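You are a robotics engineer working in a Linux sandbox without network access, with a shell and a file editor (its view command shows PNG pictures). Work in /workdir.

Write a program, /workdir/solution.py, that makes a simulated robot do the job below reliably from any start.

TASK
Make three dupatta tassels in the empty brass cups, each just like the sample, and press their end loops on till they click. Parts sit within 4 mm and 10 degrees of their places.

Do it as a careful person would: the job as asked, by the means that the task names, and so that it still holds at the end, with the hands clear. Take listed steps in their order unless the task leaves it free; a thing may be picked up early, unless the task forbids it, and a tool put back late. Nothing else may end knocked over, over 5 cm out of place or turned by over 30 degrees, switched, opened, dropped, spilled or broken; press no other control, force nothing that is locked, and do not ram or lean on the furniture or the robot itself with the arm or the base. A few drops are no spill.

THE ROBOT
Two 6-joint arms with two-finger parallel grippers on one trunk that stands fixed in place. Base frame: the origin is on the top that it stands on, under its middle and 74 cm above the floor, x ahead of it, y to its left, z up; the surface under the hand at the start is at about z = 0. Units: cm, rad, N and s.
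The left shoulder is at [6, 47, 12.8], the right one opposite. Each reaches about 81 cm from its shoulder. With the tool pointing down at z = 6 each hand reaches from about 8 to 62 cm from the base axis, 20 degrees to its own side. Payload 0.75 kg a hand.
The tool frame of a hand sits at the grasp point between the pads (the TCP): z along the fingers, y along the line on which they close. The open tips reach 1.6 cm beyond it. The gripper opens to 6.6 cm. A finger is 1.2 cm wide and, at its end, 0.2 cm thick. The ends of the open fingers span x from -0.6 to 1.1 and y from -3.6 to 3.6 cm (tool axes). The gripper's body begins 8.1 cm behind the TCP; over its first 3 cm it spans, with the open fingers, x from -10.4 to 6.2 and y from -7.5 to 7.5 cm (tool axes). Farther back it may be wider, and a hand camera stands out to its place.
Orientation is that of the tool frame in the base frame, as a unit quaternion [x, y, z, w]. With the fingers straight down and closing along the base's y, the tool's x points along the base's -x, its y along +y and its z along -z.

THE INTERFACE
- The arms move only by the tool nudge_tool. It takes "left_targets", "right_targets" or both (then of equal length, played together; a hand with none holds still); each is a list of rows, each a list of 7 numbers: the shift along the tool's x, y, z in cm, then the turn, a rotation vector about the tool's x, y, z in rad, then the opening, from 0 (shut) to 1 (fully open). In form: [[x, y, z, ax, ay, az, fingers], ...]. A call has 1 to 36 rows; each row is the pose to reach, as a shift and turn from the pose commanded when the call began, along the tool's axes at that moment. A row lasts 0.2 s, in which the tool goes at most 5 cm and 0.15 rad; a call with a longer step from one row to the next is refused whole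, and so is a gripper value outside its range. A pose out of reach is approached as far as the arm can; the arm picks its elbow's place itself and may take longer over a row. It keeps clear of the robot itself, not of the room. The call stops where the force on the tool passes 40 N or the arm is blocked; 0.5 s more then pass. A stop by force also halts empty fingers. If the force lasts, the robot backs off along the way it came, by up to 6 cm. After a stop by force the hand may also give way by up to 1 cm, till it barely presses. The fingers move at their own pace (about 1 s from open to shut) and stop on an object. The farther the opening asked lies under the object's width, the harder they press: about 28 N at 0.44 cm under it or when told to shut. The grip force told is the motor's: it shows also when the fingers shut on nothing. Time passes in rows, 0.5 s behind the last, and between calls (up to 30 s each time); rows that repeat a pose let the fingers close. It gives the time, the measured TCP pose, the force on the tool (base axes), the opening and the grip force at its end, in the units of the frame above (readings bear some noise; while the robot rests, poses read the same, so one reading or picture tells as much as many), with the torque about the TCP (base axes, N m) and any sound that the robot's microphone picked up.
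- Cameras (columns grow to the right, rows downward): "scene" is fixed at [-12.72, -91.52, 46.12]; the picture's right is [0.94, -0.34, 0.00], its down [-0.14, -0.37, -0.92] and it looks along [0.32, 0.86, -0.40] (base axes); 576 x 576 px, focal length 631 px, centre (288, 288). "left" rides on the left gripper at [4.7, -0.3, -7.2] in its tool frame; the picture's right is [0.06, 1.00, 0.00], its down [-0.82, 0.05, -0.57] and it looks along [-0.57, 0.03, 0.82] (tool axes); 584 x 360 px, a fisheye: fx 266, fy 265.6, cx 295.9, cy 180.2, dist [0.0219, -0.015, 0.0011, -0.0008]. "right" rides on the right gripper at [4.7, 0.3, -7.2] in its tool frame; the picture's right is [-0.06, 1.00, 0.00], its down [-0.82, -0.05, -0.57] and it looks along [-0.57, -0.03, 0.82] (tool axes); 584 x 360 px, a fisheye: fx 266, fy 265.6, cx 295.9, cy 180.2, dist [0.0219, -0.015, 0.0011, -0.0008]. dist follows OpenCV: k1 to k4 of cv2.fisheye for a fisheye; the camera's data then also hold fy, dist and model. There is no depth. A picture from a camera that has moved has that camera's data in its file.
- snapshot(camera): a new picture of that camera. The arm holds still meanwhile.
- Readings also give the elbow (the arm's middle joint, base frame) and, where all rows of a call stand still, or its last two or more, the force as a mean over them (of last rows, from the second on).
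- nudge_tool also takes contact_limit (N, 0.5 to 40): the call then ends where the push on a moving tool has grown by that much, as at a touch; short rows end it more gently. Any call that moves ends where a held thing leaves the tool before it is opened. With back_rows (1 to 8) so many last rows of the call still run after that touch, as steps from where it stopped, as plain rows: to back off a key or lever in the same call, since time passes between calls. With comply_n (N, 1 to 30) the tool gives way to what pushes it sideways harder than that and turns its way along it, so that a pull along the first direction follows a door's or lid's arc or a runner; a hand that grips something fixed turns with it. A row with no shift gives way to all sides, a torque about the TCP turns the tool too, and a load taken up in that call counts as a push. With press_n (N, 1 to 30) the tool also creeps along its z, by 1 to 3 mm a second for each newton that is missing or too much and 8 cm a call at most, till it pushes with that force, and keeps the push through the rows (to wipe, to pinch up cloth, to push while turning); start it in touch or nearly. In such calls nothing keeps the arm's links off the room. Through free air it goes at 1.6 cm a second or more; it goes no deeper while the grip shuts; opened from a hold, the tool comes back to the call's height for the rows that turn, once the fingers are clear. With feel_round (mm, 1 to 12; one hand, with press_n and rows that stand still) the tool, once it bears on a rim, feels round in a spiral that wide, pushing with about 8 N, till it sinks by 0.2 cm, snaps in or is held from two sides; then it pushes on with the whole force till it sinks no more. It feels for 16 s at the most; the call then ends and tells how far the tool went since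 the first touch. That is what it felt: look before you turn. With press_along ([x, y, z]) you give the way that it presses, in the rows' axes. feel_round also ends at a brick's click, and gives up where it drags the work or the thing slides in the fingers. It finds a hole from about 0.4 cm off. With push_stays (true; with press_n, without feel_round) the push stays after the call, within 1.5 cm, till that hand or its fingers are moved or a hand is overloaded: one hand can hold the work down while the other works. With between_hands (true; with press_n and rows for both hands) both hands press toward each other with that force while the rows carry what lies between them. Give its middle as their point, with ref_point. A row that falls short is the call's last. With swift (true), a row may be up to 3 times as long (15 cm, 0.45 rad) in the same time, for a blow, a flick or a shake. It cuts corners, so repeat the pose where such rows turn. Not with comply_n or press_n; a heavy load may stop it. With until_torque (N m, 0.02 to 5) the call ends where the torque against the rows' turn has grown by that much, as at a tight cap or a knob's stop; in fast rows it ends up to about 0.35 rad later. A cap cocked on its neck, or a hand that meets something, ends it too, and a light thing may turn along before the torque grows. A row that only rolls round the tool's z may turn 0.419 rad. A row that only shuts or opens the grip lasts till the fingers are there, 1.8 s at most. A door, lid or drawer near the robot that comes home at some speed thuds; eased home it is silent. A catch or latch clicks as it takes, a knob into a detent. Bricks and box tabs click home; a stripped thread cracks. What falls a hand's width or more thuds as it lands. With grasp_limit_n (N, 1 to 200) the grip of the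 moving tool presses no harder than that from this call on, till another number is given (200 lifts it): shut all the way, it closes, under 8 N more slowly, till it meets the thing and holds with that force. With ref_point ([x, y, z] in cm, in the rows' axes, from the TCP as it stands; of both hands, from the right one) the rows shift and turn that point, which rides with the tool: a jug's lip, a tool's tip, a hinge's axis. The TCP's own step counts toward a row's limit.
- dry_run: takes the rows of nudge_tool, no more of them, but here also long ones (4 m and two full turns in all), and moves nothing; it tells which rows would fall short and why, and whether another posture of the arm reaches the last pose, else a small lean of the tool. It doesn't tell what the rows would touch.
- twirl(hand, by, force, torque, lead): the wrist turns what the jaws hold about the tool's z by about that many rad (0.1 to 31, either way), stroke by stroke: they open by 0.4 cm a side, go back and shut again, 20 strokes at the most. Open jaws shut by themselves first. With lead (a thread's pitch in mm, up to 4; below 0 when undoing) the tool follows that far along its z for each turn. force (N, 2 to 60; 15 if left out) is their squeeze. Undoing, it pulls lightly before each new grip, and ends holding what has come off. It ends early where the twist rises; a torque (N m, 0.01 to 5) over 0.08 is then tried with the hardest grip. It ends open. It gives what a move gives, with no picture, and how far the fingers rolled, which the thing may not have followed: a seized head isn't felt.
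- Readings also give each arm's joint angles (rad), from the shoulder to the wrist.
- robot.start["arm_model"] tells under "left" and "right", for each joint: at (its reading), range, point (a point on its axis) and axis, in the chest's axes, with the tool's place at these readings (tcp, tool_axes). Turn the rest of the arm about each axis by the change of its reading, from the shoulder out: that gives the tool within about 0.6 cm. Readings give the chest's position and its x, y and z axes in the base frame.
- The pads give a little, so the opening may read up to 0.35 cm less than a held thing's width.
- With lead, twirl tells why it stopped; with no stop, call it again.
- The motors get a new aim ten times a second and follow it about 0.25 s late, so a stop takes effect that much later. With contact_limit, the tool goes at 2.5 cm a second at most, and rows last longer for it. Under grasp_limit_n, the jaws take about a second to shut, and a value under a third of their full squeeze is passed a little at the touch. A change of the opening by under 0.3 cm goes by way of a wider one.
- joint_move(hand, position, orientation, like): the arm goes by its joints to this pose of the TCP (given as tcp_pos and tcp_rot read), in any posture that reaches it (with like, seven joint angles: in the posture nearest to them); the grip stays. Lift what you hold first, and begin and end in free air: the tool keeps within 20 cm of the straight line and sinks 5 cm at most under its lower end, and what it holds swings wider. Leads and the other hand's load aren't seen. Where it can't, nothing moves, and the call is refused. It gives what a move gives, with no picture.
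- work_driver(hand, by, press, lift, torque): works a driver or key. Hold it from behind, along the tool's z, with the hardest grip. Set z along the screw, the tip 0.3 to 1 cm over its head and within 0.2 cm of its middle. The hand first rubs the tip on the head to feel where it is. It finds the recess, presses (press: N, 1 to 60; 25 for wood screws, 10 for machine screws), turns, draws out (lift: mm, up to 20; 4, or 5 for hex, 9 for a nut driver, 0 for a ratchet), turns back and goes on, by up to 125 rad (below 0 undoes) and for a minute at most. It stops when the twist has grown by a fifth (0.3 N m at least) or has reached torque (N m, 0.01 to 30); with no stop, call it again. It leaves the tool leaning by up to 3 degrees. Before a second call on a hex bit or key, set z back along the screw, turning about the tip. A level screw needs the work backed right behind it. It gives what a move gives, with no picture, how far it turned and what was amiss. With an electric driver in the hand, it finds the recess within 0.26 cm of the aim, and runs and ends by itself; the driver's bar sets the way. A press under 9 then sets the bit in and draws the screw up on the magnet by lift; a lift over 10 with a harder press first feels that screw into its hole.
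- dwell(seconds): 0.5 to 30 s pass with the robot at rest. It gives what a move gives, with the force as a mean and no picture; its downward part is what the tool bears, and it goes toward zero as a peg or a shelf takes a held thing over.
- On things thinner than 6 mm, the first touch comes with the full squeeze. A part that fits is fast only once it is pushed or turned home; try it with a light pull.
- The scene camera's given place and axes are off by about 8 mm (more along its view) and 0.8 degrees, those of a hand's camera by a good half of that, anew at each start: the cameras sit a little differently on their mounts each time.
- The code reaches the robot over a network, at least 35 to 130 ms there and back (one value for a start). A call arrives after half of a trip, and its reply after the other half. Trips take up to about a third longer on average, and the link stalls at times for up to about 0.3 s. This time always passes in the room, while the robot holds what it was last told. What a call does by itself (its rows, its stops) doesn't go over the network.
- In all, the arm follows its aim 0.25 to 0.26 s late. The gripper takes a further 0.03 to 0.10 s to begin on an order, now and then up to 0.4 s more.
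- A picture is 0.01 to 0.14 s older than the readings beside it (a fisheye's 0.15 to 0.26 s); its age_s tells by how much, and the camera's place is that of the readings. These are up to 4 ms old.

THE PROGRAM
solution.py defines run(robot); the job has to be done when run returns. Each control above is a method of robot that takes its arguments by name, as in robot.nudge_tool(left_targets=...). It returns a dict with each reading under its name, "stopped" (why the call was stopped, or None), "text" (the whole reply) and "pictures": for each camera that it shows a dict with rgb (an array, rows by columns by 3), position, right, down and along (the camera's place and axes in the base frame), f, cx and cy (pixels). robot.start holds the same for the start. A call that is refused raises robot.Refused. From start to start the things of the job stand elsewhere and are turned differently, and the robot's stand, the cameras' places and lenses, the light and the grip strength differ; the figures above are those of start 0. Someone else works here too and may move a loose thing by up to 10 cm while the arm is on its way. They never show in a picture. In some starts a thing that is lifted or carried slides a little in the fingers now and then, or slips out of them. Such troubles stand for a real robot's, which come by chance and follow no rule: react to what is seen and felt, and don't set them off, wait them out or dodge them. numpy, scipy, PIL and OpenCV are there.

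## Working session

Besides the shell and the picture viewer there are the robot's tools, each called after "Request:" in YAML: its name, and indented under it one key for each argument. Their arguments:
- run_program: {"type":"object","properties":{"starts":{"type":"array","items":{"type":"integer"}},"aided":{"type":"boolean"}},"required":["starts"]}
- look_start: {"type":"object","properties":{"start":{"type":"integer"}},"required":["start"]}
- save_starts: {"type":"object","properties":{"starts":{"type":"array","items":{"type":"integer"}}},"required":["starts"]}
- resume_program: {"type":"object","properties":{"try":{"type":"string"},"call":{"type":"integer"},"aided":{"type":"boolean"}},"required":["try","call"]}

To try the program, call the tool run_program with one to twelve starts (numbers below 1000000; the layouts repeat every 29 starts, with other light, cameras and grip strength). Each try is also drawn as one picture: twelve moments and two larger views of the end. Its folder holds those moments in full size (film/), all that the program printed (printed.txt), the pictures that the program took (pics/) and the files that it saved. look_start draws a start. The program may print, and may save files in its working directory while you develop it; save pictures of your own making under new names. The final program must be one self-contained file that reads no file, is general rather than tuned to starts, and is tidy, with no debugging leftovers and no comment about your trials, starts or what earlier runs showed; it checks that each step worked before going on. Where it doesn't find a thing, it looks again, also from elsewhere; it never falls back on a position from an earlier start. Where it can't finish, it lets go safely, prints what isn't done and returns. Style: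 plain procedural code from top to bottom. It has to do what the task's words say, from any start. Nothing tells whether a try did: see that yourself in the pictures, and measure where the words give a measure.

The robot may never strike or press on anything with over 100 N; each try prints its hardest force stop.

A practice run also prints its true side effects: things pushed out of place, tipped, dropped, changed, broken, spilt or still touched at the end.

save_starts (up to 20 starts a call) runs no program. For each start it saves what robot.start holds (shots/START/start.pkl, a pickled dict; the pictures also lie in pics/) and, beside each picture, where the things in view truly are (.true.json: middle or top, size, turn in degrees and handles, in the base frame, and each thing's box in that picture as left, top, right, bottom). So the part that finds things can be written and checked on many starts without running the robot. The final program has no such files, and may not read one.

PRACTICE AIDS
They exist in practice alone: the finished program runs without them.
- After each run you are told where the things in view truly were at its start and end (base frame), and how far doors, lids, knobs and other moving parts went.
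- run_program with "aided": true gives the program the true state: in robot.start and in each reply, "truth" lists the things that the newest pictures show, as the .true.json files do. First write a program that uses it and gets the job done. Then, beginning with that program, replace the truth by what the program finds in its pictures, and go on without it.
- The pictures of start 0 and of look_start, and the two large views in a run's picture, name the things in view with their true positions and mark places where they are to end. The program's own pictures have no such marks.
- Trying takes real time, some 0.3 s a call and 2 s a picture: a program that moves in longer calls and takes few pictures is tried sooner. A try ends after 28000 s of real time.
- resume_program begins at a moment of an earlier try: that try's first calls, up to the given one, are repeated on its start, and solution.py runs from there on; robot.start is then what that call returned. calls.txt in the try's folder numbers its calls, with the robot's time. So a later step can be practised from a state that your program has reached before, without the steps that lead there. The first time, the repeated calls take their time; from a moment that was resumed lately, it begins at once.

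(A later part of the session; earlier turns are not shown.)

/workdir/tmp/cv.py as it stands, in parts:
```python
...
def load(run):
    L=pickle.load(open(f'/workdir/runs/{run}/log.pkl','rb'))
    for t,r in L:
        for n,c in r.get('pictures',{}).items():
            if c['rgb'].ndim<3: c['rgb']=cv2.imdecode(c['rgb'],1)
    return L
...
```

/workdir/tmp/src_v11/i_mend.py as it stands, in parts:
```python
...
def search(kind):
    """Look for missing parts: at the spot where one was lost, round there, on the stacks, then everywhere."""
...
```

```bash
cd /workdir; cat src/a_head.py; sed -n 372,392p src/c_vision.py; sed -n 120,210p src/e_plan.py; cat dev/wrap.py dev/m2.py tmp/g.sh tmp/ed.py
```

```text
"""Make three tassels like the sample: tassel, bell cap, large bead, pearl bead, end loop.

The hand cameras first survey the table. The same pictures calibrate both arms, so that all later
poses are true ones and not merely what the motors read. Every part is then picked, carried and
set on under the eye of the cameras. Lengths are in cm, angles in rad.
"""
import cv2
import numpy as np
from scipy import ndimage, sparse
from scipy.optimize import linear_sum_assignment
from scipy.sparse.linalg import splu
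from scipy.spatial.transform import Rotation

HANDS = ("left", "right")
INWARD = {"left": -1, "right": 1}
JOINTS = [0, 1, 3, 4, 5, 6]
UP = np.array([0.0, 0.0, 1.0])
FULL_OPENING, FINGER_PLAY = 6.6, 0.65
TRAY_FLOOR, TRAY_RIM = 0.4, 1.15
TABLE = np.array([[-8, -60], [66, 56]])
CELLS = 4
BLOCK_TOP, CUP_FLOOR, CUP_RIM, CUP_SPACING = 1.6, 1.8, 4.0, 7.0
RACK_FLOOR, RACK_SPACING = 0.8, 5.8
PIN_TIP = 12.9
LAYERS = ("tassel", "cap", "bead", "pearl", "loop")
SEAT = {"tassel": CUP_FLOOR, "cap": 8.4, "bead": 10.0, "pearl": 12.3, "loop": 14.05}
TALL = {"tassel": PIN_TIP, "cap": 1.6, "bead": 2.3, "spare": 2.3, "pearl": 1.6, "loop": 2.6, "cup": 2.2}

# Where a part is held and where the fingertips end, both above its foot, and its width there.
HOLD = {"tassel": (5.9, 4.9, 1.95), "cap": (0.4, 0.13, 2.5), "bead": (1.15, 0.3, 2.6), "pearl": (0.8, 0.2, 1.9),
        "loop": (0.65, 0.18, 1.25)}

# Spread of an arm's errors: base shift and lean, joint zeros, shift and turn of the hand.
ERROR_SPREAD = np.r_[0.8, 0.3, 0.3, np.radians([0.3, 0.3, 1.0, 0.5, 0.5, 2.7, 2.2, 2.7]),
                     0.1, 0.1, 0.1, np.radians([0.35, 0.35, 0.35])]
JOINT_NOISE = np.array([0.7, 0.7, 0.7, 1.0, 1.0, 1.2]) * 1e-3
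STIFFNESS = np.array([43, 265, 227, 10, 37, 10]) * 100.0

# A joint trails its aim by its sag and its friction. Both grow with the lever of the weight that it
# carries, which is shared out among elbow, wrist and tool.
CARRIED = np.array([[0, 0, 0], [0.3, 0.35, 0.35], [0, 0.35, 0.35], [0, 0, 0.35], [0, 0, 0.35], [0, 0, 0]])
SAG = np.array([0, 0.58, 0.29, 1.2, 0.65, 0]) * 1e-3
STICK = np.array([2.3, 8, 3, 2, 3.5, 2.5]) * 1e-3
DRAG = np.array([0, 0.28, 0.19, 0, 0, 0]) * 1e-3

# Outline of a fingertip in the tool frame; y counts outward from the finger's pad.
FINGERTIP = np.array([[1.244, 1.107, -0.4], [0.924, 0.007, 1.61], [-0.103, -0.007, 1.56], [-1.007, 0.246, -0.9]])

# Balls (x, y, z, radius) that cover a finger, and the rest of the hand with its cameras.
FINGER_BALLS = np.array([[0.6, 0.0, 1.35, 0.3], [0.1, 0.0, 1.3, 0.3], [0.3, 0.15, 0.5, 0.7], [0.2, 0.5, -0.7, 1.1],
                         [0.1, 1.1, -2.4, 1.5], [0.1, 2.0, -5.2, 2.1]])
HAND_BALLS = np.array([[0, y, -9.0, 2.2] for y in (-5, -2.5, 0, 2.5, 5)]
                      + [[4.7, 0, -7.4, 1.5], [-8.2, 0, -10.8, 2.7], [-4.5, 0, -11.8, 2.4]]
                      + [[0, 0, z, 3.5] for z in (-13, -17, -20)])
FOREARM_RADIUS = 3.2

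# Upright cylinders (x, y, radius, top): the robot's trunk and bases; the sample with its stand and card.
TRUNK = [[0, 0, 5.8, 12], [-3, 0, 4.5, 60], [6, 47, 12.3, 8.8], [6, -47, 12.3, 8.8]]
SAMPLE = [[0.5, 0, 2.0, 17], [0, 0, 4.3, 1.7], [3.8, -2.8, 1.8, 23], [3.8, 0, 1.8, 23], [3.8, 2.8, 1.8, 23]]

# Poses about an arm's base: azimuth, radius, height, swivel, tilt.
HOME = (15, 26, 28, 0, 0)
LOOKOUTS = {
    "right": [(12, 21, 24, 0, -30), (-8, 23, 25, 0, -20), (5, 36, 27, 0, -10), (30, 46, 27, 0, 0), (35, 34, 27, 0, -10),
              (45, 21, 24, 0, -28), (88, 22, 25, 0, -25), (70, 38, 27, 0, -10), (58, 46, 27, 0, 0),
              (60, 50, 26, -35, 25), (50, 44, 22, 35, 25), (45, 30, 18, -35, 20), (45, 30, 18, 35, 20)],
    "left": [HOME, (30, 40, 28, 0, -10), (25, 23, 28, 0, -20), (55, 22, 28, 0, -28), (88, 22, 28, 0, -25),
             (70, 36, 28, 0, -10), (55, 45, 28, 0, 0), (65, 52, 26, -35, 25), (62, 52, 26, 35, 25),
             (62, 54, 22, 0, 25)],
}

# How far the fingers lean from straight down, away from the arm's base, and how far the hand turns from pointing so.
TILTS, BEST_TILT = np.radians([2, 10, 18, 26, 34, 42]), 0.3
TABLE_TILTS = np.r_[TILTS, np.radians([-12, -24])]
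STEEP_TILTS = np.radians([-40, -28, -15, 0, 15, 30, 43, 54])
SWIVELS = np.radians([0, 15, -15, 30, -30, 45, -45, 60, -60, 75, -75, 90, -90, 110, -110])


def ball(radius, height):
    """Profile of a bead with flat ends, as (radius, height) pairs."""
    angle = np.linspace(-1, 1, 13) * np.arcsin(height / 2 / radius)
    return np.c_[radius * np.cos(angle), height / 2 + radius * np.sin(angle)]


# Profiles of the things, all of which are round about an upright axis.
SHAPE = {
    "bead": ball(1.315, 2.3),
    "spare": ball(1.315, 2.3),
    "pearl": ball(0.96, 1.6),
    "cap": np.array([[1.31, 0], [1.28, 0.3], [1.19, 0.6], [1.05, 0.9], [0.85, 1.2], [0.69, 1.42], [0.52, 1.6]]),
    "loop": np.array([[0.62, 0], [0.62, 1.0], [0.42, 1.3]]),
    "cup": np.array([[1.72, 0], [1.72, 2.2]]),
    "tassel": np.array([[1.25, 0], [1.26, 2.0], [1.16, 3.5], [1.0, 5.9], [0.9, 6.25], [0.62, 6.5]]),
}

# Heights at which the true outline is not that of the profile: the loop's ring, the tassel's neck.
UNSEEN = {"loop": (1.0, 99), "tassel": (4.0, 5.7)}
RING_HEIGHT, RING_RADIUS = 1.85, 0.6

# Weights on red, green and blue, each relative to the table's, that make a thing stand out.
GOLD = (0.0, 1.0, -1.0)
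TINT = {"bead": (-1.0, 1.0, 0.0), "cap": GOLD, "loop": GOLD, "spare": GOLD, "tassel": (1.0, -1.0, 0.0)}

# Besides upright, the leans in degrees at which a part can come to rest. Beads rest any way round.
RESTS = {"tassel": (94,), "cap": (126, 180), "loop": (90, 104)}

# The least turn of a part in the fingers that the camera shows for certain, and the most that the hand makes up for.
SURE_TURN = {"tassel": 0.035, "cap": 0.22, "bead": 0.1, "pearl": 0.14, "loop": 0.3}
MOST_TURN = 0.45

# Elbow angles. A stretched arm strays from its path unless the elbow moves slowly; a straight one can't be steered.
STRETCHED, STRAIGHT = 0.65, 0.33

# How long to go on: the setbacks with one kind of part, and the steps in all.
MOST_SETBACKS, MOST_STEPS = 8, 100

ARM = {}
VIEWS = []
MARKS = []
STACKS = []
SHUNNED = []
WORLD = {}


class Trouble(Exception):
    """A step did not work."""


# ---------------------------------------------------------------- geometry

def unit(v):
    return v / np.linalg.norm(v, axis=-1, keepdims=True)


def length(v):
    return np.linalg.norm(v, axis=-1)


def turn(vector):
    return cv2.Rodrigues(np.asarray(vector, float))[0]


def turn_of(matrix):
    return Rotation.from_matrix(matrix).as_rotvec()


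def swing(a, b, most=np.pi):
    """The least turn that brings one direction onto another, or as near as `most` allows."""
    normal = np.cross(a, b) + [1e-9, 0, 0]
    return turn(unit(normal) * min(np.arctan2(length(normal), a @ b), most))


def directions(middle, spread, step):
    """Directions all over a cone, about `step` apart."""
    drop = np.arange(0, 1 - np.cos(spread) + 1e-9, step ** 2 / 2 / np.pi)
    radius, angle = np.sqrt(drop * (2 - drop)), 2.39996 * np.arange(len(drop))
    return np.c_[radius * np.cos(angle), radius * np.sin(angle), 1 - drop] @ swing(UP, middle).T


def axes_of(*columns):
    return Rotation.from_matrix(np.array(columns, float).T).as_matrix()


def wrap(angle):
    return (angle + np.pi) % (2 * np.pi) - np.pi


def level(heading):
    return np.array([np.cos(heading), np.sin(heading), 0.0])


def attitude(heading, tilt):
    """Tool axes with the fingers leaning from straight down toward the heading."""
    return turn(UP * heading) @ turn([0, np.pi - tilt, 0])


                       for radius, height in ((0.06, top - 0.15), (0.15, top - 0.15), (0.45, top)))
    score = np.sort(end, 1)[:, :6].mean(1) - (core + bore).mean(1) / 2
    weights = np.maximum(score - score.max() + 0.15 * abs(score.max()) + 0.01, 0) * (axes @ axes[score.argmax()] > 0.97)
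    return unit(weights @ axes), score.max()


def find_ring(view, sight):
    """The heading of the plane in which a loop's ring lies, and how plain the ring is."""
    middle, axis, scale = sight["middle"], sight["axis"], view["lens"]["f"] / length(sight["middle"])
    gold = cv2.GaussianBlur(np.clip(-2.5 * tints(colours(view))[1], 0, 1), (0, 0), 0.06 * scale) - 0.5
    cv2.fillConvexPoly(gold, np.round(sight["pixels"]).astype(np.int32), 0)
    side, spin = unit(np.cross(axis, middle + 1e-3)), np.arange(45)[:, None] * np.pi / 45
    across, angle = np.cos(spin) * side + np.sin(spin) * np.cross(axis, side), np.arange(25)[:, None] * np.pi / 12
    ring = project(view["lens"], middle + (RING_HEIGHT - sight["lift"] + RING_RADIUS * np.cos(angle)) * axis
                   + RING_RADIUS * np.sin(angle) * across[:, None])
    score = (sample(gold, ring[:, 1:]) * (length(np.diff(ring, axis=1)) / scale + 0.05)).sum(1)
    x, y, _ = view["axes"] @ across[score.argmax()]
    return np.arctan2(y, x), score.max()


def fit_pose(view, kind, foot, axis):
def shun(hand):
    """Remember the hand's pose as one in which a step went wrong."""
    SHUNNED.append((hand, *pose(hand)))


def dislike(hand, position, axes):
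    """How much a pose is like those in which steps went wrong."""
    return sum(max(1 - length(turn_of(axes @ bad.T)) / 0.6, 0) for other, place, bad in SHUNNED
               if other == hand and length((position - place)[:2]) < 5)


def rate_pose(hand, kind, position, axes, rise, things):
    """How well a hand can work at a pose, rise from it and draw back: (merit, room), or None.

    A tassel needs reach to spare, since the hand makes up for its slightest lean."""
    ends, goals = [position + rise * UP, stand_off(position, axes)[0]], [None]
    for place in ends + [position]:
        goals.append(solve(hand, place, axes, goals[-1]))
        if goals[-1] is None or goals[-1][2] < 0.45 or goals[-1][4] < 0.3:
            return None
    poses = [(position + t * (end - position), axes) for end in ends for t in (0, 0.12, 0.25, 0.5, 0.75, 1)]
    room = min(clearance(poses, opening(kind), things).min(), forearm_clearance(hand, goals[1:], things).min())
    stretch = max(STRETCHED + 0.3 * (kind == "tassel") - min(q[2] for q in goals[1:]), 0)
    merit = min(room, 1.2) + 0.05 * min(room, 3) + 2 * min(room - 0.3, 0)
    return merit - 3 * stretch - dislike(hand, position, axes), room


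def stance(hand, load, foot, rise, things, heading):
    """How well a hand can hold a load upright at a place: (merit, room, heading), or None.

    Seen along the row of cups, one pin would stand before the next."""
    swivel = abs(wrap(heading - bearing(hand, foot)[0]))
    rating = swivel < 2 and rate_pose(hand, load["kind"], *carrying(load, foot, heading), rise, things)
    in_line = foot[2] > CUP_RIM and abs(np.sin(heading - WORLD["row"])) < 0.2
    return (rating[0] - 0.25 * swivel - 0.3 * in_line, rating[1], heading) if rating else None


def runs_along(heading, line):
    """Whether a heading is about that of a line, if there is one.

    Fingers that head along a loop's ring pass on either side of it, so that they can't catch in it."""
    return line is None or abs(np.cos(heading - line)) > 0.64


def rise_over(kind):
    """How far above its seat a part is held before it is set on."""
    return 4.0 if kind == "tassel" else CUP_FLOOR + PIN_TIP + 2.5 - SEAT[kind]


def nearby(foot, extra=()):
    """The obstacles that an arm with its hand at a place could meet."""
    things = np.vstack([obstacles(foot), *extra])
    return things[(length(things[:, :2] - foot[:2]) < 28) | (things[:, 3] > 12)]


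def best_stances(kind, foot, rise, extra=(), line=None):
    """For each hand and tilt that can hold a part at a place, the best stance; it heads along the line, if given."""
    things, found = nearby(foot, extra), {}
    for hand in HANDS:
        for tilt in TILTS if foot[2] > CUP_FLOOR - 0.1 or kind == "tassel" else TABLE_TILTS:
            for swivel in SWIVELS:
                merit, heading = found.get((hand, tilt), (-np.inf,))[0], bearing(hand, foot)[0] + swivel
                if merit < 1.3 - 0.25 * abs(swivel) and runs_along(heading, line):
                    option = stance(hand, held(kind, tilt), foot, rise, things, heading)
                    if option and option[0] > merit:
                        found[hand, tilt] = option
    return found


def turning_stances(mark, foot, ways):
    """Like best_stances for both ends of a move that turns a loop's ring along the row of cups, as the sample's is."""
    takes, gives, here, there = {}, {}, nearby(mark["foot"]), nearby(foot)
    for hand, tilt in ways:
        load, pairs = held("loop", tilt), []
        for heading in bearing(hand, foot)[0] + SWIVELS[:13]:
            give = runs_along(heading, WORLD["row"]) and stance(hand, load, foot, rise_over("loop"), there, heading)
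            for half in (0, np.pi) if give else ():
                take = stance(hand, load, mark["foot"], 3.5, here, heading + mark["ring"] - WORLD["row"] + half)
                pairs += [(take, give)] if take else []
        if pairs:
            takes[hand, tilt], gives[hand, tilt] = max(pairs, key=lambda pair: pair[0][0] + pair[1][0])
    return takes, gives


def best_way(takes, gives):
    """Of the hands and tilts that suit both ends of a move, the best, as (merit, room, hand, tilt)."""
    ways = [(takes[way][0] + gives[way][0] - 1.2 * abs(way[1] - BEST_TILT), min(takes[way][1], gives[way][1]), *way)
            for way in takes if way in gives]
    return max(ways, default=(-9, -9, None, None))


import pickle,contextlib,traceback,time,sys
CALLS=[];TRUTH={};ALL=[]
class Spy:
    def __init__(s,r): s.r=r;s.start=r.start;s.Refused=r.Refused
    def __getattr__(s,n):
        def call(**k):
            r=getattr(s.r,n)(**k)
            CALLS.append((n,k,{a:b for a,b in r.items() if a!='pictures'},{h:(ARM[h]['aim'].copy(),ARM[h]['errors'].copy()) for h in ARM}))
            if 'time_s' in r: WORLD['time']=r['time_s']
            if r.get('stopped'): print('STOPPED',len(CALLS),r['stopped'])
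            if r.get('heard'): print('SOUND',len(CALLS),r['heard'])
            for t in r.get('truth',[]): TRUTH[t['name'],tuple(t['centre'])]=t
            if 'truth' in r: WORLD['truth']=r['truth']
            return r
        return call
_snap=snap
def snap(hand,*a,**k):
    v=_snap(hand,*a,**k);v['call']=len(CALLS);v['n']=len(ALL);v['tag']=WORLD.get('tag');ALL.append(v)
    if len(ALL)>27: ALL[-4].pop('rgb',None)
    return v
def dump():
    for v in ALL: v.pop('rgb',None)
    pickle.dump(dict(ARM=ARM,VIEWS=VIEWS,ALL=ALL,MARKS=MARKS,STACKS=STACKS,CALLS=CALLS,TRUTH=list(TRUTH.values()),WORLD={k:v for k,v in WORLD.items() if k not in('robot','colours','finger gap','shown','masked')}),open('state.pkl','wb'))
def run(robot):
    np.set_printoptions(suppress=True,precision=2,linewidth=200,legacy='1.25')
    cv2.setNumThreads(0)
    with open('out.txt','w',buffering=1) as f, contextlib.redirect_stdout(f):
        try: main(Spy(robot))
        except Exception: traceback.print_exc(file=f)
        print('END t',WORLD.get('time'),'calls',len(CALLS),'pics',len(ALL),'cpu',round(time.process_time()))
        dump()
NAME={'bead':'large bead','pearl':'pearl bead','cap':'bell cap','loop':'end loop','spare':'spare bead','tassel':'silk tassel'}
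def note(*a): print(*a) if a[0][0]==' ' or a[0]=='travel' else print(*a,'call',len(CALLS),'pic',len(ALL))
def truth_near(kind,p):
    T=[t for t in WORLD.get('truth',[]) if t['name']==NAME[kind]]
    return min(T,key=lambda t:length(np.array(t['centre'])-p)) if T else None
def truth_miss(kind,foot,axis=UP):
    t=truth_near(kind,foot+UP*TALL[kind]/2)
    return f"| T-e {np.array(t['centre'])-axis*TALL[kind]/2-foot} tilt {t['tilt']}" if t else ''
def truth_load(hand):
    L=ARM[hand]['load'];return truth_miss(L['kind'],load_foot(hand),pose(hand)[1]@L['axis'])
def truth_grasp(hand): note('  grasp',truth_load(hand))
def truth_tip(stack,tip):
    m=stack['parts'][-1];t=truth_near(m['kind'],m['foot']+UP*TALL[m['kind']]/2)
    return f"| T-tip {(np.array(t['centre'])-tip)[:2]} tilt {t['tilt']}" if t else ''
def checkpoint():
    pickle.dump(dict(ARM=ARM,MARKS=MARKS,STACKS=STACKS,SHUNNED=SHUNNED,WORLD={k:v for k,v in WORLD.items() if k not in('robot','colours','finger gap','shown','masked','clutter')}),open(f'ck{len(CALLS)}.pkl','wb'))
    import os
    if not os.path.exists('clutter.pkl'): pickle.dump(WORLD['clutter'],open('clutter.pkl','wb'))
def restore(run,call):
    S=pickle.load(open(f'/workdir/runs/{run}/ck{call}.pkl','rb'))
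    ARM.update(S['ARM']);MARKS[:]=S['MARKS'];STACKS[:]=S['STACKS'];SHUNNED[:]=S.get('SHUNNED',[]);WORLD.update(S['WORLD']);WORLD['clutter']=pickle.load(open(f'/workdir/runs/{run}/clutter.pkl','rb'))
def main(robot):
    WORLD['robot']=robot
    for h in HANDS: load_arm(h,robot.start)
    survey()
    print([(m['kind'],m.get('count'),m['foot']) for m in MARKS if m['there']])
    try: work()
    finally:
        withdraw();print('DONE',[len(s['parts']) for s in STACKS])
#!/bin/bash
# g.sh RUNPREFIX [pattern]
for d in /workdir/runs/$1*; do echo "== $(basename $d)"; grep -E "${2:-^[A-Z]|Error|  File}" $d/out.txt | grep -vE "${3:-^MOVE|^SOUND.*snap}" | sed -E "s/'name': '[a-z ]+', //; s/'size': \[[^]]*\], //; s/, 'foot_top_z.*\}/}/; s/array\(//g; s/  +/ /g; s/; the commanded pose is now the measured one//" | cut -c1-${W:-190}; done
def sub(f,a,b,n=1):
    f='/workdir/'+f;s=open(f).read();assert s.count(a)>=1,(f,a);open(f,'w').write(s.replace(a,b) if n==0 else s.replace(a,b,n))
def between(f,a,b,new):
    f='/workdir/'+f;s=open(f).read();i=s.index(a);j=s.index(b,i) if b else len(s);open(f,'w').write(s[:i]+new+s[j:])
H,B,V,M,P,F,G,J,Z=['src/'+x+'.py' for x in 'a_head b_arm c_vision d_map e_plan f_survey g_hands h_job z_run'.split()]
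```

```bash
cd /workdir; ls runs | sed 's/_start.*//' | uniq -c | tr '\n' ' '; ls runs/025_* | head -30; ls shots | head -5; python3 - <<'E'
import json,glob
f=sorted(glob.glob('/workdir/shots/*/pics/*scene*.true.json'))[0]
d=json.load(open(f))
print(type(d))
for t in (d if isinstance(d,list) else d.get('things',d)): print(str(t)[:260])
E
```

```text
      1 004       2 005       8 006       2 007       2 008       1 009       6 010       1 011       1 012       1 013       1 014       1 015       5 016       6 017       8 018       2 019      12 020      12 021      10 022       4 023      12 024      12 025      12 026       8 029       6 031       2 032       2 033      12 034      12 035 runs/025_start210:
calls.txt
ck112.pkl
ck146.pkl
ck177.pkl
ck207.pkl
ck236.pkl
ck268.pkl
ck299.pkl
ck329.pkl
ck362.pkl
ck397.pkl
ck427.pkl
ck433.pkl
ck436.pkl
ck444.pkl
ck473.pkl
ck504.pkl
ck52.pkl
ck82.pkl
clutter.pkl
film
film.png
out.txt
pics
printed.txt
solution.py
state.pkl

runs/025_start212:
0
1
10
1013
1015
<class 'dict'>
{'name': 'silk tassel', 'centre': [12.7, 33.3, 7.2], 'size': [2.5, 2.5, 12.9], 'yaw': -92.0, 'tilt': 0, 'foot_top_z': [0.8, 13.7], 'box': [188, 188, 198, 244]}
{'name': 'bell cap', 'centre': [37.8, -34.5, 0.8], 'size': [2.5, 2.5, 1.6], 'yaw': 45.0, 'tilt': 0, 'foot_top_z': [0.0, 1.6], 'box': [491, 383, 511, 402]}
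{'name': 'large bead', 'centre': [5.5, -12.2, 1.2], 'size': [2.6, 2.7, 2.3], 'yaw': -20.0, 'tilt': 0, 'foot_top_z': [0.0, 2.3], 'box': [207, 343, 226, 362]}
{'name': 'pearl bead', 'centre': [24.2, -47.6, 0.8], 'size': [1.9, 2.0, 1.6], 'yaw': 19.0, 'tilt': 0, 'foot_top_z': [0.0, 1.6], 'box': [464, 469, 483, 488]}
{'name': 'silk tassel', 'centre': [12.5, 27.5, 7.2], 'size': [2.5, 2.5, 12.9], 'yaw': -92.0, 'tilt': 0, 'foot_top_z': [0.8, 13.7], 'box': [194, 195, 204, 253]}
{'name': 'bell cap', 'centre': [26.3, -31.9, 1.2], 'size': [2.5, 2.5, 1.6], 'yaw': 71.0, 'tilt': 0, 'foot_top_z': [0.4, 2.0], 'box': [402, 387, 424, 406]}
{'name': 'large bead', 'centre': [38.4, -13.4, 1.2], 'size': [2.6, 2.7, 2.3], 'yaw': 138.0, 'tilt': 0, 'foot_top_z': [0.0, 2.3], 'box': [410, 312, 428, 329]}
{'name': 'pearl bead', 'centre': [29.2, -39.7, 1.2], 'size': [1.9, 2.0, 1.6], 'yaw': -141.0, 'tilt': 0, 'foot_top_z': [0.4, 2.0], 'box': [461, 416, 478, 433]}
{'name': 'silk tassel', 'centre': [12.3, 21.7, 7.2], 'size': [2.5, 2.5, 12.9], 'yaw': -92.0, 'tilt': 0, 'foot_top_z': [0.8, 13.7], 'box': [200, 203, 213, 263]}
{'name': 'bell cap', 'centre': [16.3, -1.9, 0.8], 'size': [2.5, 2.5, 1.6], 'yaw': -82.0, 'tilt': 0, 'foot_top_z': [0.0, 1.6], 'box': [256, 308, 273, 322]}
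{'name': 'large bead', 'centre': [35.0, -1.9, 1.2], 'size': [2.6, 2.7, 2.3], 'yaw': -129.0, 'tilt': 0, 'foot_top_z': [0.0, 2.3], 'box': [359, 288, 375, 304]}
{'name': 'pearl bead', 'centre': [11.3, -12.0, 0.8], 'size': [1.9, 2.0, 1.6], 'yaw': 1.0, 'tilt': 0, 'foot_top_z': [0.0, 1.6], 'box': [248, 340, 261, 354]}
{'name': 'end loop', 'centre': [30.2, -33.0, 1.7], 'size': [1.4, 1.3, 2.6], 'yaw': -71.0, 'tilt': 0, 'foot_top_z': [0.4, 3.0], 'box': [439, 381, 451, 401]}
{'name': 'end loop', 'centre': [33.8, -40.5, 1.7], 'size': [1.4, 1.3, 2.6], 'yaw': -132.0, 'tilt': 0, 'foot_top_z': [0.4, 3.0], 'box': [499, 407, 512, 428]}
{'name': 'end loop', 'centre': [1.5, -16.7, 1.3], 'size': [1.4, 1.3, 2.6], 'yaw': 129.0, 'tilt': 0, 'foot_top_z': [0.0, 2.6], 'box': [191, 363, 201, 382]}
{'name': 'magnifying glass', 'centre': [56.5, 48.0, 0.9], 'size': [19.0, 8.3, 1.8], 'yaw': -65.0, 'tilt': 0, 'foot_top_z': [0.0, 1.8], 'handles': [[54.5, 52.3, 0.9]], 'box': [324, 199, 364, 220]}
```

```bash
cd /workdir; cat > tmp/y1.py <<'E'
import glob,re,numpy as np
def w(a): return (a+90)%180-90
rows=[]
for f in sorted(glob.glob('runs/0[23]*/out.txt')):
    L=open(f).read().split('\n'); cur=None
    for l in L:
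        if l.startswith('MOVE loop'):
            m=re.search(r'\] (left|right) (-?\d+) rooms (\S+) (\S+) headings \[\s*(\S+)\s+(\S+?)\s*\]',l)
            cur=dict(run=f.split('/')[1],hand=m[1],tilt=int(m[2]),h0=float(m[5]),h1=float(m[6]),missed=0)
        m=re.match(r"  ring \[\s*(\S+)\s+(\S+?)\s*\] .*'yaw': (\S+?),",l)
        if m and cur: cur.update(plan=float(m[1]),est=float(m[2]),true0=float(m[3]))
        if l.startswith('MISSED loop') and cur: cur['missed']+=1
        m=re.match(r"  ring (-?[\d.]+) .*'yaw': (\S+?),",l)
        if m and cur and 'est' in cur:
            cur.update(row=float(m[1]),true1=float(m[2]));rows.append(cur);cur=None
print(len(rows))
A=np.array([[w(r['plan']-r['true0']),w(r['est']-r['true0']),w(r['row']-90),w(r['true1']-90),w(r['true1']-r['true0']-(r['h1']-r['h0']))] for r in rows])
print('plan err, est err, row err, final err, turn in hand+clip'); print(A.mean(0).round(1),A.std(0).round(1),abs(A).max(0).round(1))
for r,a in zip(rows,A):
    if abs(a[3])>5.5 or abs(a[1])>6: print(r['run'],r['hand'],r['tilt'],'rel',round(w(r['true0']-r['h0'])),'missed',r['missed'],a.round(1))
E
python3 tmp/y1.py
```

```text
158
plan err, est err, row err, final err, turn in hand+clip
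[-0.8 -0.7 -0.3  0.9  0.4] [3.6 3.3 0.3 4.3 5. ] [11.7 11.9  1.  36.  32.8]
020_start13 left 18 rel -14 missed 0 [-0.6  6.1 -0.4 -5.  -5.2]
020_start17 right 26 rel 14 missed 0 [-2.1 -9.6 -0.3  8.   6.2]
020_start20 left 18 rel -14 missed 0 [-6.4  6.   0.2  2.  -4.6]
020_start21 left 18 rel -26 missed 0 [-4.1 -7.7  0.1  7.   2.8]
021_start24 right 18 rel 43 missed 0 [-1.   0.2 -0.3  6.   5.3]
021_start27 right 26 rel 16 missed 0 [  1.  -11.9  -0.5   5.    6.6]
021_start30 left 18 rel -29 missed 0 [ 0.1 -6.6 -0.3  6.   6.4]
021_start31 left 18 rel -43 missed 0 [ 5. -8. -1.  0.  6.]
021_start35 left 18 rel -51 missed 0 [ 5.  -3.9 -0.2  7.  12.2]
021_start36 right 42 rel 5 missed 0 [ 1.1 -6.2 -0.3  7.   8.5]
021_start38 left 18 rel -30 missed 0 [-2.4 -7.9  0.   8.   5.6]
023_start111 right 34 rel 33 missed 1 [-1.3  0.8 -0.3 11.  10. ]
024_start201 right 26 rel 20 missed 0 [ -3.1 -11.   -0.6   8.    5.5]
024_start204 right 2 rel -33 missed 0 [ 1.9  5.4 -0.4 -6.  -3.7]
024_start209 right 34 rel 9 missed 1 [ 4.3 -7.8 -0.3  4.   8.6]
025_start214 right 26 rel 35 missed 0 [-11.7  -1.8  -0.2   9.   -2.5]
025_start215 left 18 rel 18 missed 0 [-4.1 -7.7 -0.8 36.  32.8]
025_start220 right 26 rel 14 missed 0 [-1.8 -7.7 -0.5  6.   4.6]
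025_start220 right 18 rel -19 missed 0 [ 4.1  7.5 -0.5 -6.  -1.4]
025_start221 right 18 rel 37 missed 0 [-3.5  0.1 -0.2  9.   5.8]
```

```bash
cd /workdir; cat src/b_arm.py | sed -n 1,262p; sed -n 1,75p src/c_vision.py
```

```text
# ---------------------------------------------------------------- arms

def load_arm(hand, start):
    """Note an arm's model, its camera and its first reading."""
    model, picture = start["arm_model"][hand], start["pictures"][hand]
    chest = UP * start["chest position"][2]
    position = np.array(start[hand + "_tcp_pos"], float)
    axes = Rotation.from_quat(start[hand + "_tcp_rot"]).as_matrix()
    ARM[hand] = {
        "axis": unit(np.array(model["axis"], float)[JOINTS]), "point": np.array(model["point"])[JOINTS] + chest,
        "at": np.array(model["at"])[JOINTS], "range": np.array(model["range"])[JOINTS],
        "tcp": np.array(model["tcp"]) + chest, "axes": axes_of(*model["tool_axes"]),
        "errors": np.zeros(len(ERROR_SPREAD)), "order": (position, axes), "grip": 1.0,
        "way": np.ones(6), "wander": np.zeros(6), "load": None, "heard": "",
        "lens": {key: picture[key] for key in ("f", "fy", "cx", "cy", "dist")},
        "mount": (axes.T @ (picture["position"] - position),
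                  axes.T @ axes_of(picture["right"], picture["down"], picture["along"])),
    }
    points = np.vstack([ARM[hand]["point"][[1, 2, 4]], ARM[hand]["tcp"]])
    ARM[hand]["links"] = length(np.diff(points, axis=0))
    take_reading(hand, start)
    ARM[hand]["aim"] = ARM[hand]["q"]


def chain(hand, q, true=True):
    """Tool position and axes, and each joint's axis and place: as they truly are, or as read."""
    arm = ARM[hand]
    errors = arm["errors"] * true
    axes = turn([errors[3], errors[4], 0])
    shift = arm["point"][0] - axes @ arm["point"][0] + errors[:3]
    joint_axes, joint_points = [], []
    for axis, point, angle in zip(arm["axis"], arm["point"], q - arm["at"] + errors[5:11]):
        joint_axes.append(axes @ axis)
        joint_points.append(axes @ point + shift)
        axes = axes @ turn(axis * angle)
        shift = joint_points[-1] - axes @ point
    tool = axes @ arm["axes"]
    position = axes @ arm["tcp"] + shift + tool @ errors[11:14]
    return position, tool @ turn(errors[14:]), np.array(joint_axes), np.array(joint_points)


def take_reading(hand, reply):
    """Note the joint angles, made finer by the tool's position, which has more digits."""
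    arm = ARM[hand]
    q = np.array(reply[hand + "_joint angles"], float)[JOINTS]
    position, _, axes, points = chain(hand, q, true=False)
    rates = np.cross(axes, position - points).T
    miss = np.array(reply[hand + "_tcp_pos"]) - position
    arm["q"] = q + rates.T @ np.linalg.solve(rates @ rates.T + 400 * np.eye(3), miss)
    arm["width"] = reply[hand + "_grip_width"]
    arm["heard"] += str(reply.get("heard", ""))


def pose(hand):
    return chain(hand, ARM[hand]["q"])[:2]


def tool_point(hand, point):
    position, axes = pose(hand)
    return position + axes @ point


def bearing(hand, position):
    """Direction and distance of a place from the arm's base."""
    offset = position[:2] - ARM[hand]["point"][0, :2]
    return np.arctan2(offset[1], offset[0]), length(offset)


def solve(hand, position, axes, q=None):
    """Joint angles that truly reach a pose, or None."""
    arm = ARM[hand]
    wrist = position - arm["links"][2] * axes[:, 2]
    if length(wrist - arm["point"][1]) > arm["links"][:2].sum() + 1:
        return None
    if q is None:
        direction = bearing(hand, wrist)[0]
        roll = wrap(direction - np.arctan2(-axes[0, 1], axes[1, 1]))
        q = np.array([direction * INWARD[hand], 0.0, 1.8, 0.0, 0.9, roll * INWARD[hand]])
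    q = np.r_[q[:2], max(q[2], STRAIGHT), q[3:]]
    for _ in range(25):
        here, tool, joint_axes, points = chain(hand, q)
        miss = np.r_[position - here, 20 * cv2.Rodrigues(axes @ tool.T)[0].ravel()]
        if abs(miss).max() < 2e-3:
            inside = (q > arm["range"][:, 0] + 0.06).all() and (q < arm["range"][:, 1] - 0.06).all()
            return q if inside and q[2] > STRAIGHT and q[4] > 0.15 else None
        rates = np.vstack([np.cross(joint_axes, here - points).T, 20 * joint_axes.T])
        step = np.linalg.solve(rates.T @ rates + 0.02 * np.eye(6), rates.T @ miss)
        q = q + step * min(1, 0.4 / abs(step).max())
    return None


def lag(hand, q, way):
    """How far each joint's aim has to lead it, for it to move that way."""
    position, _, axes, points = chain(hand, q)
    levers = np.cross(axes[:, None], np.array([points[2], points[4], position]) - points[:, None]) @ -UP
    lever = (levers * CARRIED).sum(1)
    return way * (STICK + DRAG * abs(lever)) - SAG * lever


def drive(hand, goals, settle=2):
    """Run through joint goals, one a row. What a short move shows of the lag is used for the next."""
    arm = ARM[hand]
    before = last = arm["q"]
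    aim, aims = arm["aim"], []
    for goal in goals:
        moving = abs(goal - last) > 5e-4
        arm["way"] = np.where(moving, np.sign(goal - last), arm["way"])
        wander = arm["wander"] * np.exp(-abs(goal - before).max() / 0.3)
        aim = np.where(moving, goal + lag(hand, goal, arm["way"]) + wander, aim)
        last = np.where(moving, goal, last)
        aims.append(aim)
    send(hand, aims + [aim] * settle)
    wander = np.clip(arm["aim"] - arm["q"] - lag(hand, arm["q"], arm["way"]), -0.018, 0.018)
    arm["wander"] = np.where(last != before, wander, arm["wander"])


def send(hand, aims):
    """Command joint aims as rows of tool poses."""
    arm = ARM[hand]
    poses, waiting = [(arm["aim"], *arm["order"])], aims[::-1]
    while waiting:
        position, axes = chain(hand, waiting[-1], true=False)[:2]
        elbows = [waiting[-1][2], poses[-1][0][2]]
        hasty = min(elbows) < STRETCHED - 0.03 and np.ptp(elbows) > 0.025
        if hasty or length(position - poses[-1][1]) > 4.9 or length(turn_of(axes @ poses[-1][2].T)) > 0.147:
            waiting.append((waiting[-1] + poses[-1][0]) / 2)
        else:
            poses.append((waiting.pop(), position, axes))
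    for first in range(1, len(poses), 36):
        batch = poses[first:first + 36]
        origin, axes = arm["order"]
        rows = [np.r_[axes.T @ (p - origin), turn_of(axes.T @ r), arm["grip"]].tolist() for _, p, r in batch]
        try:
            reply = WORLD["robot"].nudge_tool(**{hand + "_targets": rows})
        except WORLD["robot"].Refused as refusal:
            raise Trouble(f"a move of the {hand} hand was refused: {refusal}") from refusal
        take_reading(hand, reply)
        arm["aim"], arm["order"] = batch[-1][0], batch[-1][1:]
        if reply["stopped"]:
            arm["aim"], arm["order"] = arm["q"], chain(hand, arm["q"], true=False)[:2]
            raise Trouble(f"the {hand} hand was stopped: {reply['stopped']}")


def eased(count):
    t = np.linspace(0, 1, count + 1)[1:]
    return 0.4 * t + 0.6 * t * t * (3 - 2 * t)


def slide(hand, position, axes, pace=1.2, settle=2):
    """Move the tool along a straight line, `pace` cm a row."""
    here, tool = pose(hand)
    twist, goals = turn_of(axes @ tool.T), [ARM[hand]["q"]]
    for t in eased(int(max(length(position - here) / pace, length(twist) / 0.08)) + 1):
        goal = solve(hand, here + t * (position - here), turn(t * twist) @ tool, goals[-1])
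        goals += [] if goal is None else [goal]
    if goal is None:
        raise Trouble(f"the {hand} hand cannot reach {np.round(position, 1)}")
    drive(hand, goals[1:], settle)


def drawn_in(hand, position, axes, q, elbow):
    """Joint angles for a pose, which is drawn in toward the base till the elbow is bent that much; or None."""
    for back in np.r_[0:3, 3:30:3]:
        goal = solve(hand, position - back * level(bearing(hand, position)[0]), axes, q)
        if goal is not None and goal[2] > elbow:
            return goal
    return None


def retreat(hand, position, axes, pace=1.2):
    """Like slide, for a way out. Where the reach ends, it leads toward the base."""
    goal = drawn_in(hand, position, axes, ARM[hand]["q"], 0.4)
    if goal is not None:
        slide(hand, *chain(hand, goal)[:2], pace=pace)


def joint_path(hand, stops, pace):
    """Joint goals from stop to stop, about `pace` cm a row."""
    poses = [chain(hand, q)[:2] for q in stops]
    spans = [max(length(b[0] - a[0]), 30 * length(turn_of(b[1] @ a[1].T)), 25 * abs(qb - qa).max(), 1e-3)
             for a, b, qa, qb in zip(poses, poses[1:], stops, stops[1:])]
    along = np.r_[0, np.cumsum(spans)]
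    spots = eased(int(1.25 * along[-1] / pace) + 1) * along[-1]
    return np.stack([np.interp(spots, along, column) for column in np.transpose(stops)], -1)


def creep(hand, point, place, axes):
    """One short step that brings a point of the tool toward a place.

    Shoulder and elbow have much play, so they are not turned back: the wrist makes up for them."""
    arm = ARM[hand]
    position, tool, joint_axes, points = chain(hand, arm["q"])
    here = position + tool @ point
    miss = np.r_[place - here, 3 * turn_of(axes @ tool.T)]
    rates = np.vstack([np.cross(joint_axes, here - points).T, 3 * joint_axes.T])
    ease = np.array([1.0, 1.0, 1.5, 4.0, 4.0, 4.0])
    for _ in range(2):
        eased_rates = rates * ease
        step = ease * np.linalg.solve(eased_rates.T @ eased_rates + 10 * np.eye(6), eased_rates.T @ miss)
        ease[1:3] *= np.where((step * arm["way"] < 0) & (abs(step) < 0.004), 0.02, 1)[1:3]
    drive(hand, [arm["q"] + step], settle=1)


def sink(hand, point, place, axes, step=0.3, within=0.08):
    """Lower a point of the tool to a place in short steps. Gives False if something holds it up."""
    owed = 0.0
    for _ in range(40):
        here = tool_point(hand, point)
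        drop = min(here[2] - place[2], step)
        if drop < within:
            return True
        creep(hand, point, np.r_[place[:2], here[2] - drop], axes)
        owed = max(0.8 * owed + drop - (here - tool_point(hand, point))[2], 0)
        note("   sink", tool_point(hand, point) - place, round(owed, 2))
        if owed > 0.45:
            break
    return False


def centre(hand, point, place, axes, within=0.06):
    """Take out what is left of a point's sideways error."""
    for _ in range(4):
        here = tool_point(hand, point)
        if length((here - place)[:2]) < within:
            return
        creep(hand, point, np.r_[place[:2], here[2] - 0.03], axes)
        note("   centre", tool_point(hand, point) - place)


def grip(hand, width):
    """Set the opening in cm; 0 shuts the fingers with their full force."""
    ARM[hand]["grip"] = float(np.clip(width / FULL_OPENING, 0, 1))
    send(hand, [ARM[hand]["aim"]])


def renew_order(hand):
    """Order the arm outright to where it is, so that the pose from which rows count is known."""
    arm = ARM[hand]
    arm["aim"], arm["wander"] = arm["q"] + lag(hand, arm["q"], np.zeros(6)), np.zeros(6)
    position, axes = arm["order"] = chain(hand, arm["aim"], true=False)[:2]
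    try:
        take_reading(hand, WORLD["robot"].joint_move(
            hand=hand, position=position.tolist(), orientation=Rotation.from_matrix(axes).as_quat().tolist(),
            like=np.insert(arm["q"], 2, 0).tolist()))
    except WORLD["robot"].Refused as refusal:
        print(f"The {hand} hand goes on from its readings: {refusal}")


def bend_elbow(hand):
    """Bend a straight arm. Its elbow could go either way, but with the wrist at its stop only the right way is left."""
    arm = ARM[hand]
    flexed = np.r_[arm["q"][:4], arm["range"][4, 1], arm["q"][5]]
    bent = flexed + (STRETCHED - flexed[2]) * np.array([0, -0.55, 1, 0, 0, 0])
    send(hand, [q + lag(hand, q, np.zeros(6)) for q in (flexed, bent, bent, bent)])


def post(hand, azimuth, radius, height, swivel=0, tilt=0):
    """A pose given about the arm's base, with angles in degrees counted toward the other arm."""
    position = ARM[hand]["point"][0] * [1, 1, 0] + radius * level(INWARD[hand] * np.radians(azimuth)) + UP * height
    return position, attitude(INWARD[hand] * np.radians(azimuth + swivel), np.radians(tilt))


# ---------------------------------------------------------------- pictures

def bend(lens, angle):
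    k = lens["dist"]
    square = angle * angle
    return 1 + square * (k[0] + square * (k[1] + square * (k[2] + square * k[3])))


def project(lens, points):
    """Pixels of points given in the camera's frame."""
    radius = np.hypot(points[..., 0], points[..., 1]) + 1e-9
    angle = np.arctan2(radius, points[..., 2])
    scale = angle * bend(lens, angle) / radius
    return np.stack([lens["cx"] + lens["f"] * scale * points[..., 0],
                     lens["cy"] + lens["fy"] * scale * points[..., 1]], -1)


def rays(lens, pixels):
    """Directions of pixels in the camera's frame."""
    x, y = (pixels[..., 0] - lens["cx"]) / lens["f"], (pixels[..., 1] - lens["cy"]) / lens["fy"]
    radius = angle = np.hypot(x, y) + 1e-9
    for _ in range(5):
        angle = radius / bend(lens, angle)
    return np.stack([np.sin(angle) * x / radius, np.sin(angle) * y / radius, np.cos(angle)], -1)


def sample(image, pixels):
    grid = pixels.reshape(-1, pixels.shape[-2], 2).astype(np.float32)
    values = cv2.remap(image, grid, None, cv2.INTER_LINEAR, borderMode=cv2.BORDER_REPLICATE)
    return values.reshape(pixels.shape[:-1] + image.shape[2:])


def place_view(view):
    """Work out where the camera stood, by the calibration as it is now."""
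    offset, mount = ARM[view["hand"]]["mount"]
    position, tool, view["joint axes"], view["joint points"] = chain(view["hand"], view["q"] + view["noise"])
    view["tcp"], view["tool"], view["eye"], view["axes"] = position, tool, position + tool @ offset, tool @ mount


def snap(hand):
    """Take a picture with a hand's camera."""
    arm = ARM[hand]
    picture = WORLD["robot"].snapshot(camera=hand)["pictures"][hand]
    view = {"hand": hand, "lens": arm["lens"], "rgb": np.asarray(picture["rgb"]), "q": arm["q"],
            "noise": np.zeros(6), "width": arm["width"], "sights": []}
    place_view(view)
    return view


def local(view, points):
    return (points - view["eye"]) @ view["axes"]


def pixels_of(view, points):
    return project(view["lens"], local(view, points))


def on_plane(view, pixels, height):
    """Where the rays of pixels meet a level plane."""
    direction = rays(view["lens"], pixels) @ view["axes"].T
    reach = (height - view["eye"][2]) / np.minimum(direction[..., 2], -1e-3)
    return view["eye"] + direction * reach[..., None]


def table_colour(views):
    """The table's colour: the commonest bright, warm tint in the upper part of the pictures."""
    rgb = np.vstack([view["rgb"][4:120:3, 90:-90:3].reshape(-1, 3) for view in views]) + 1.0
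    tint = np.log(rgb[:, [0, 2]] / rgb[:, [1]])
    keep = (rgb[:, 1] > 70) & (rgb.max(1) < 250) & (tint[:, 0] - tint[:, 1] > 0.1)
    middle = np.median(tint[keep], 0)
    for _ in range(3):
        middle = np.median(tint[keep & (length(tint - middle) < 0.07)], 0)
    return np.exp([middle[0], 0, middle[1]]).astype(np.float32)
```

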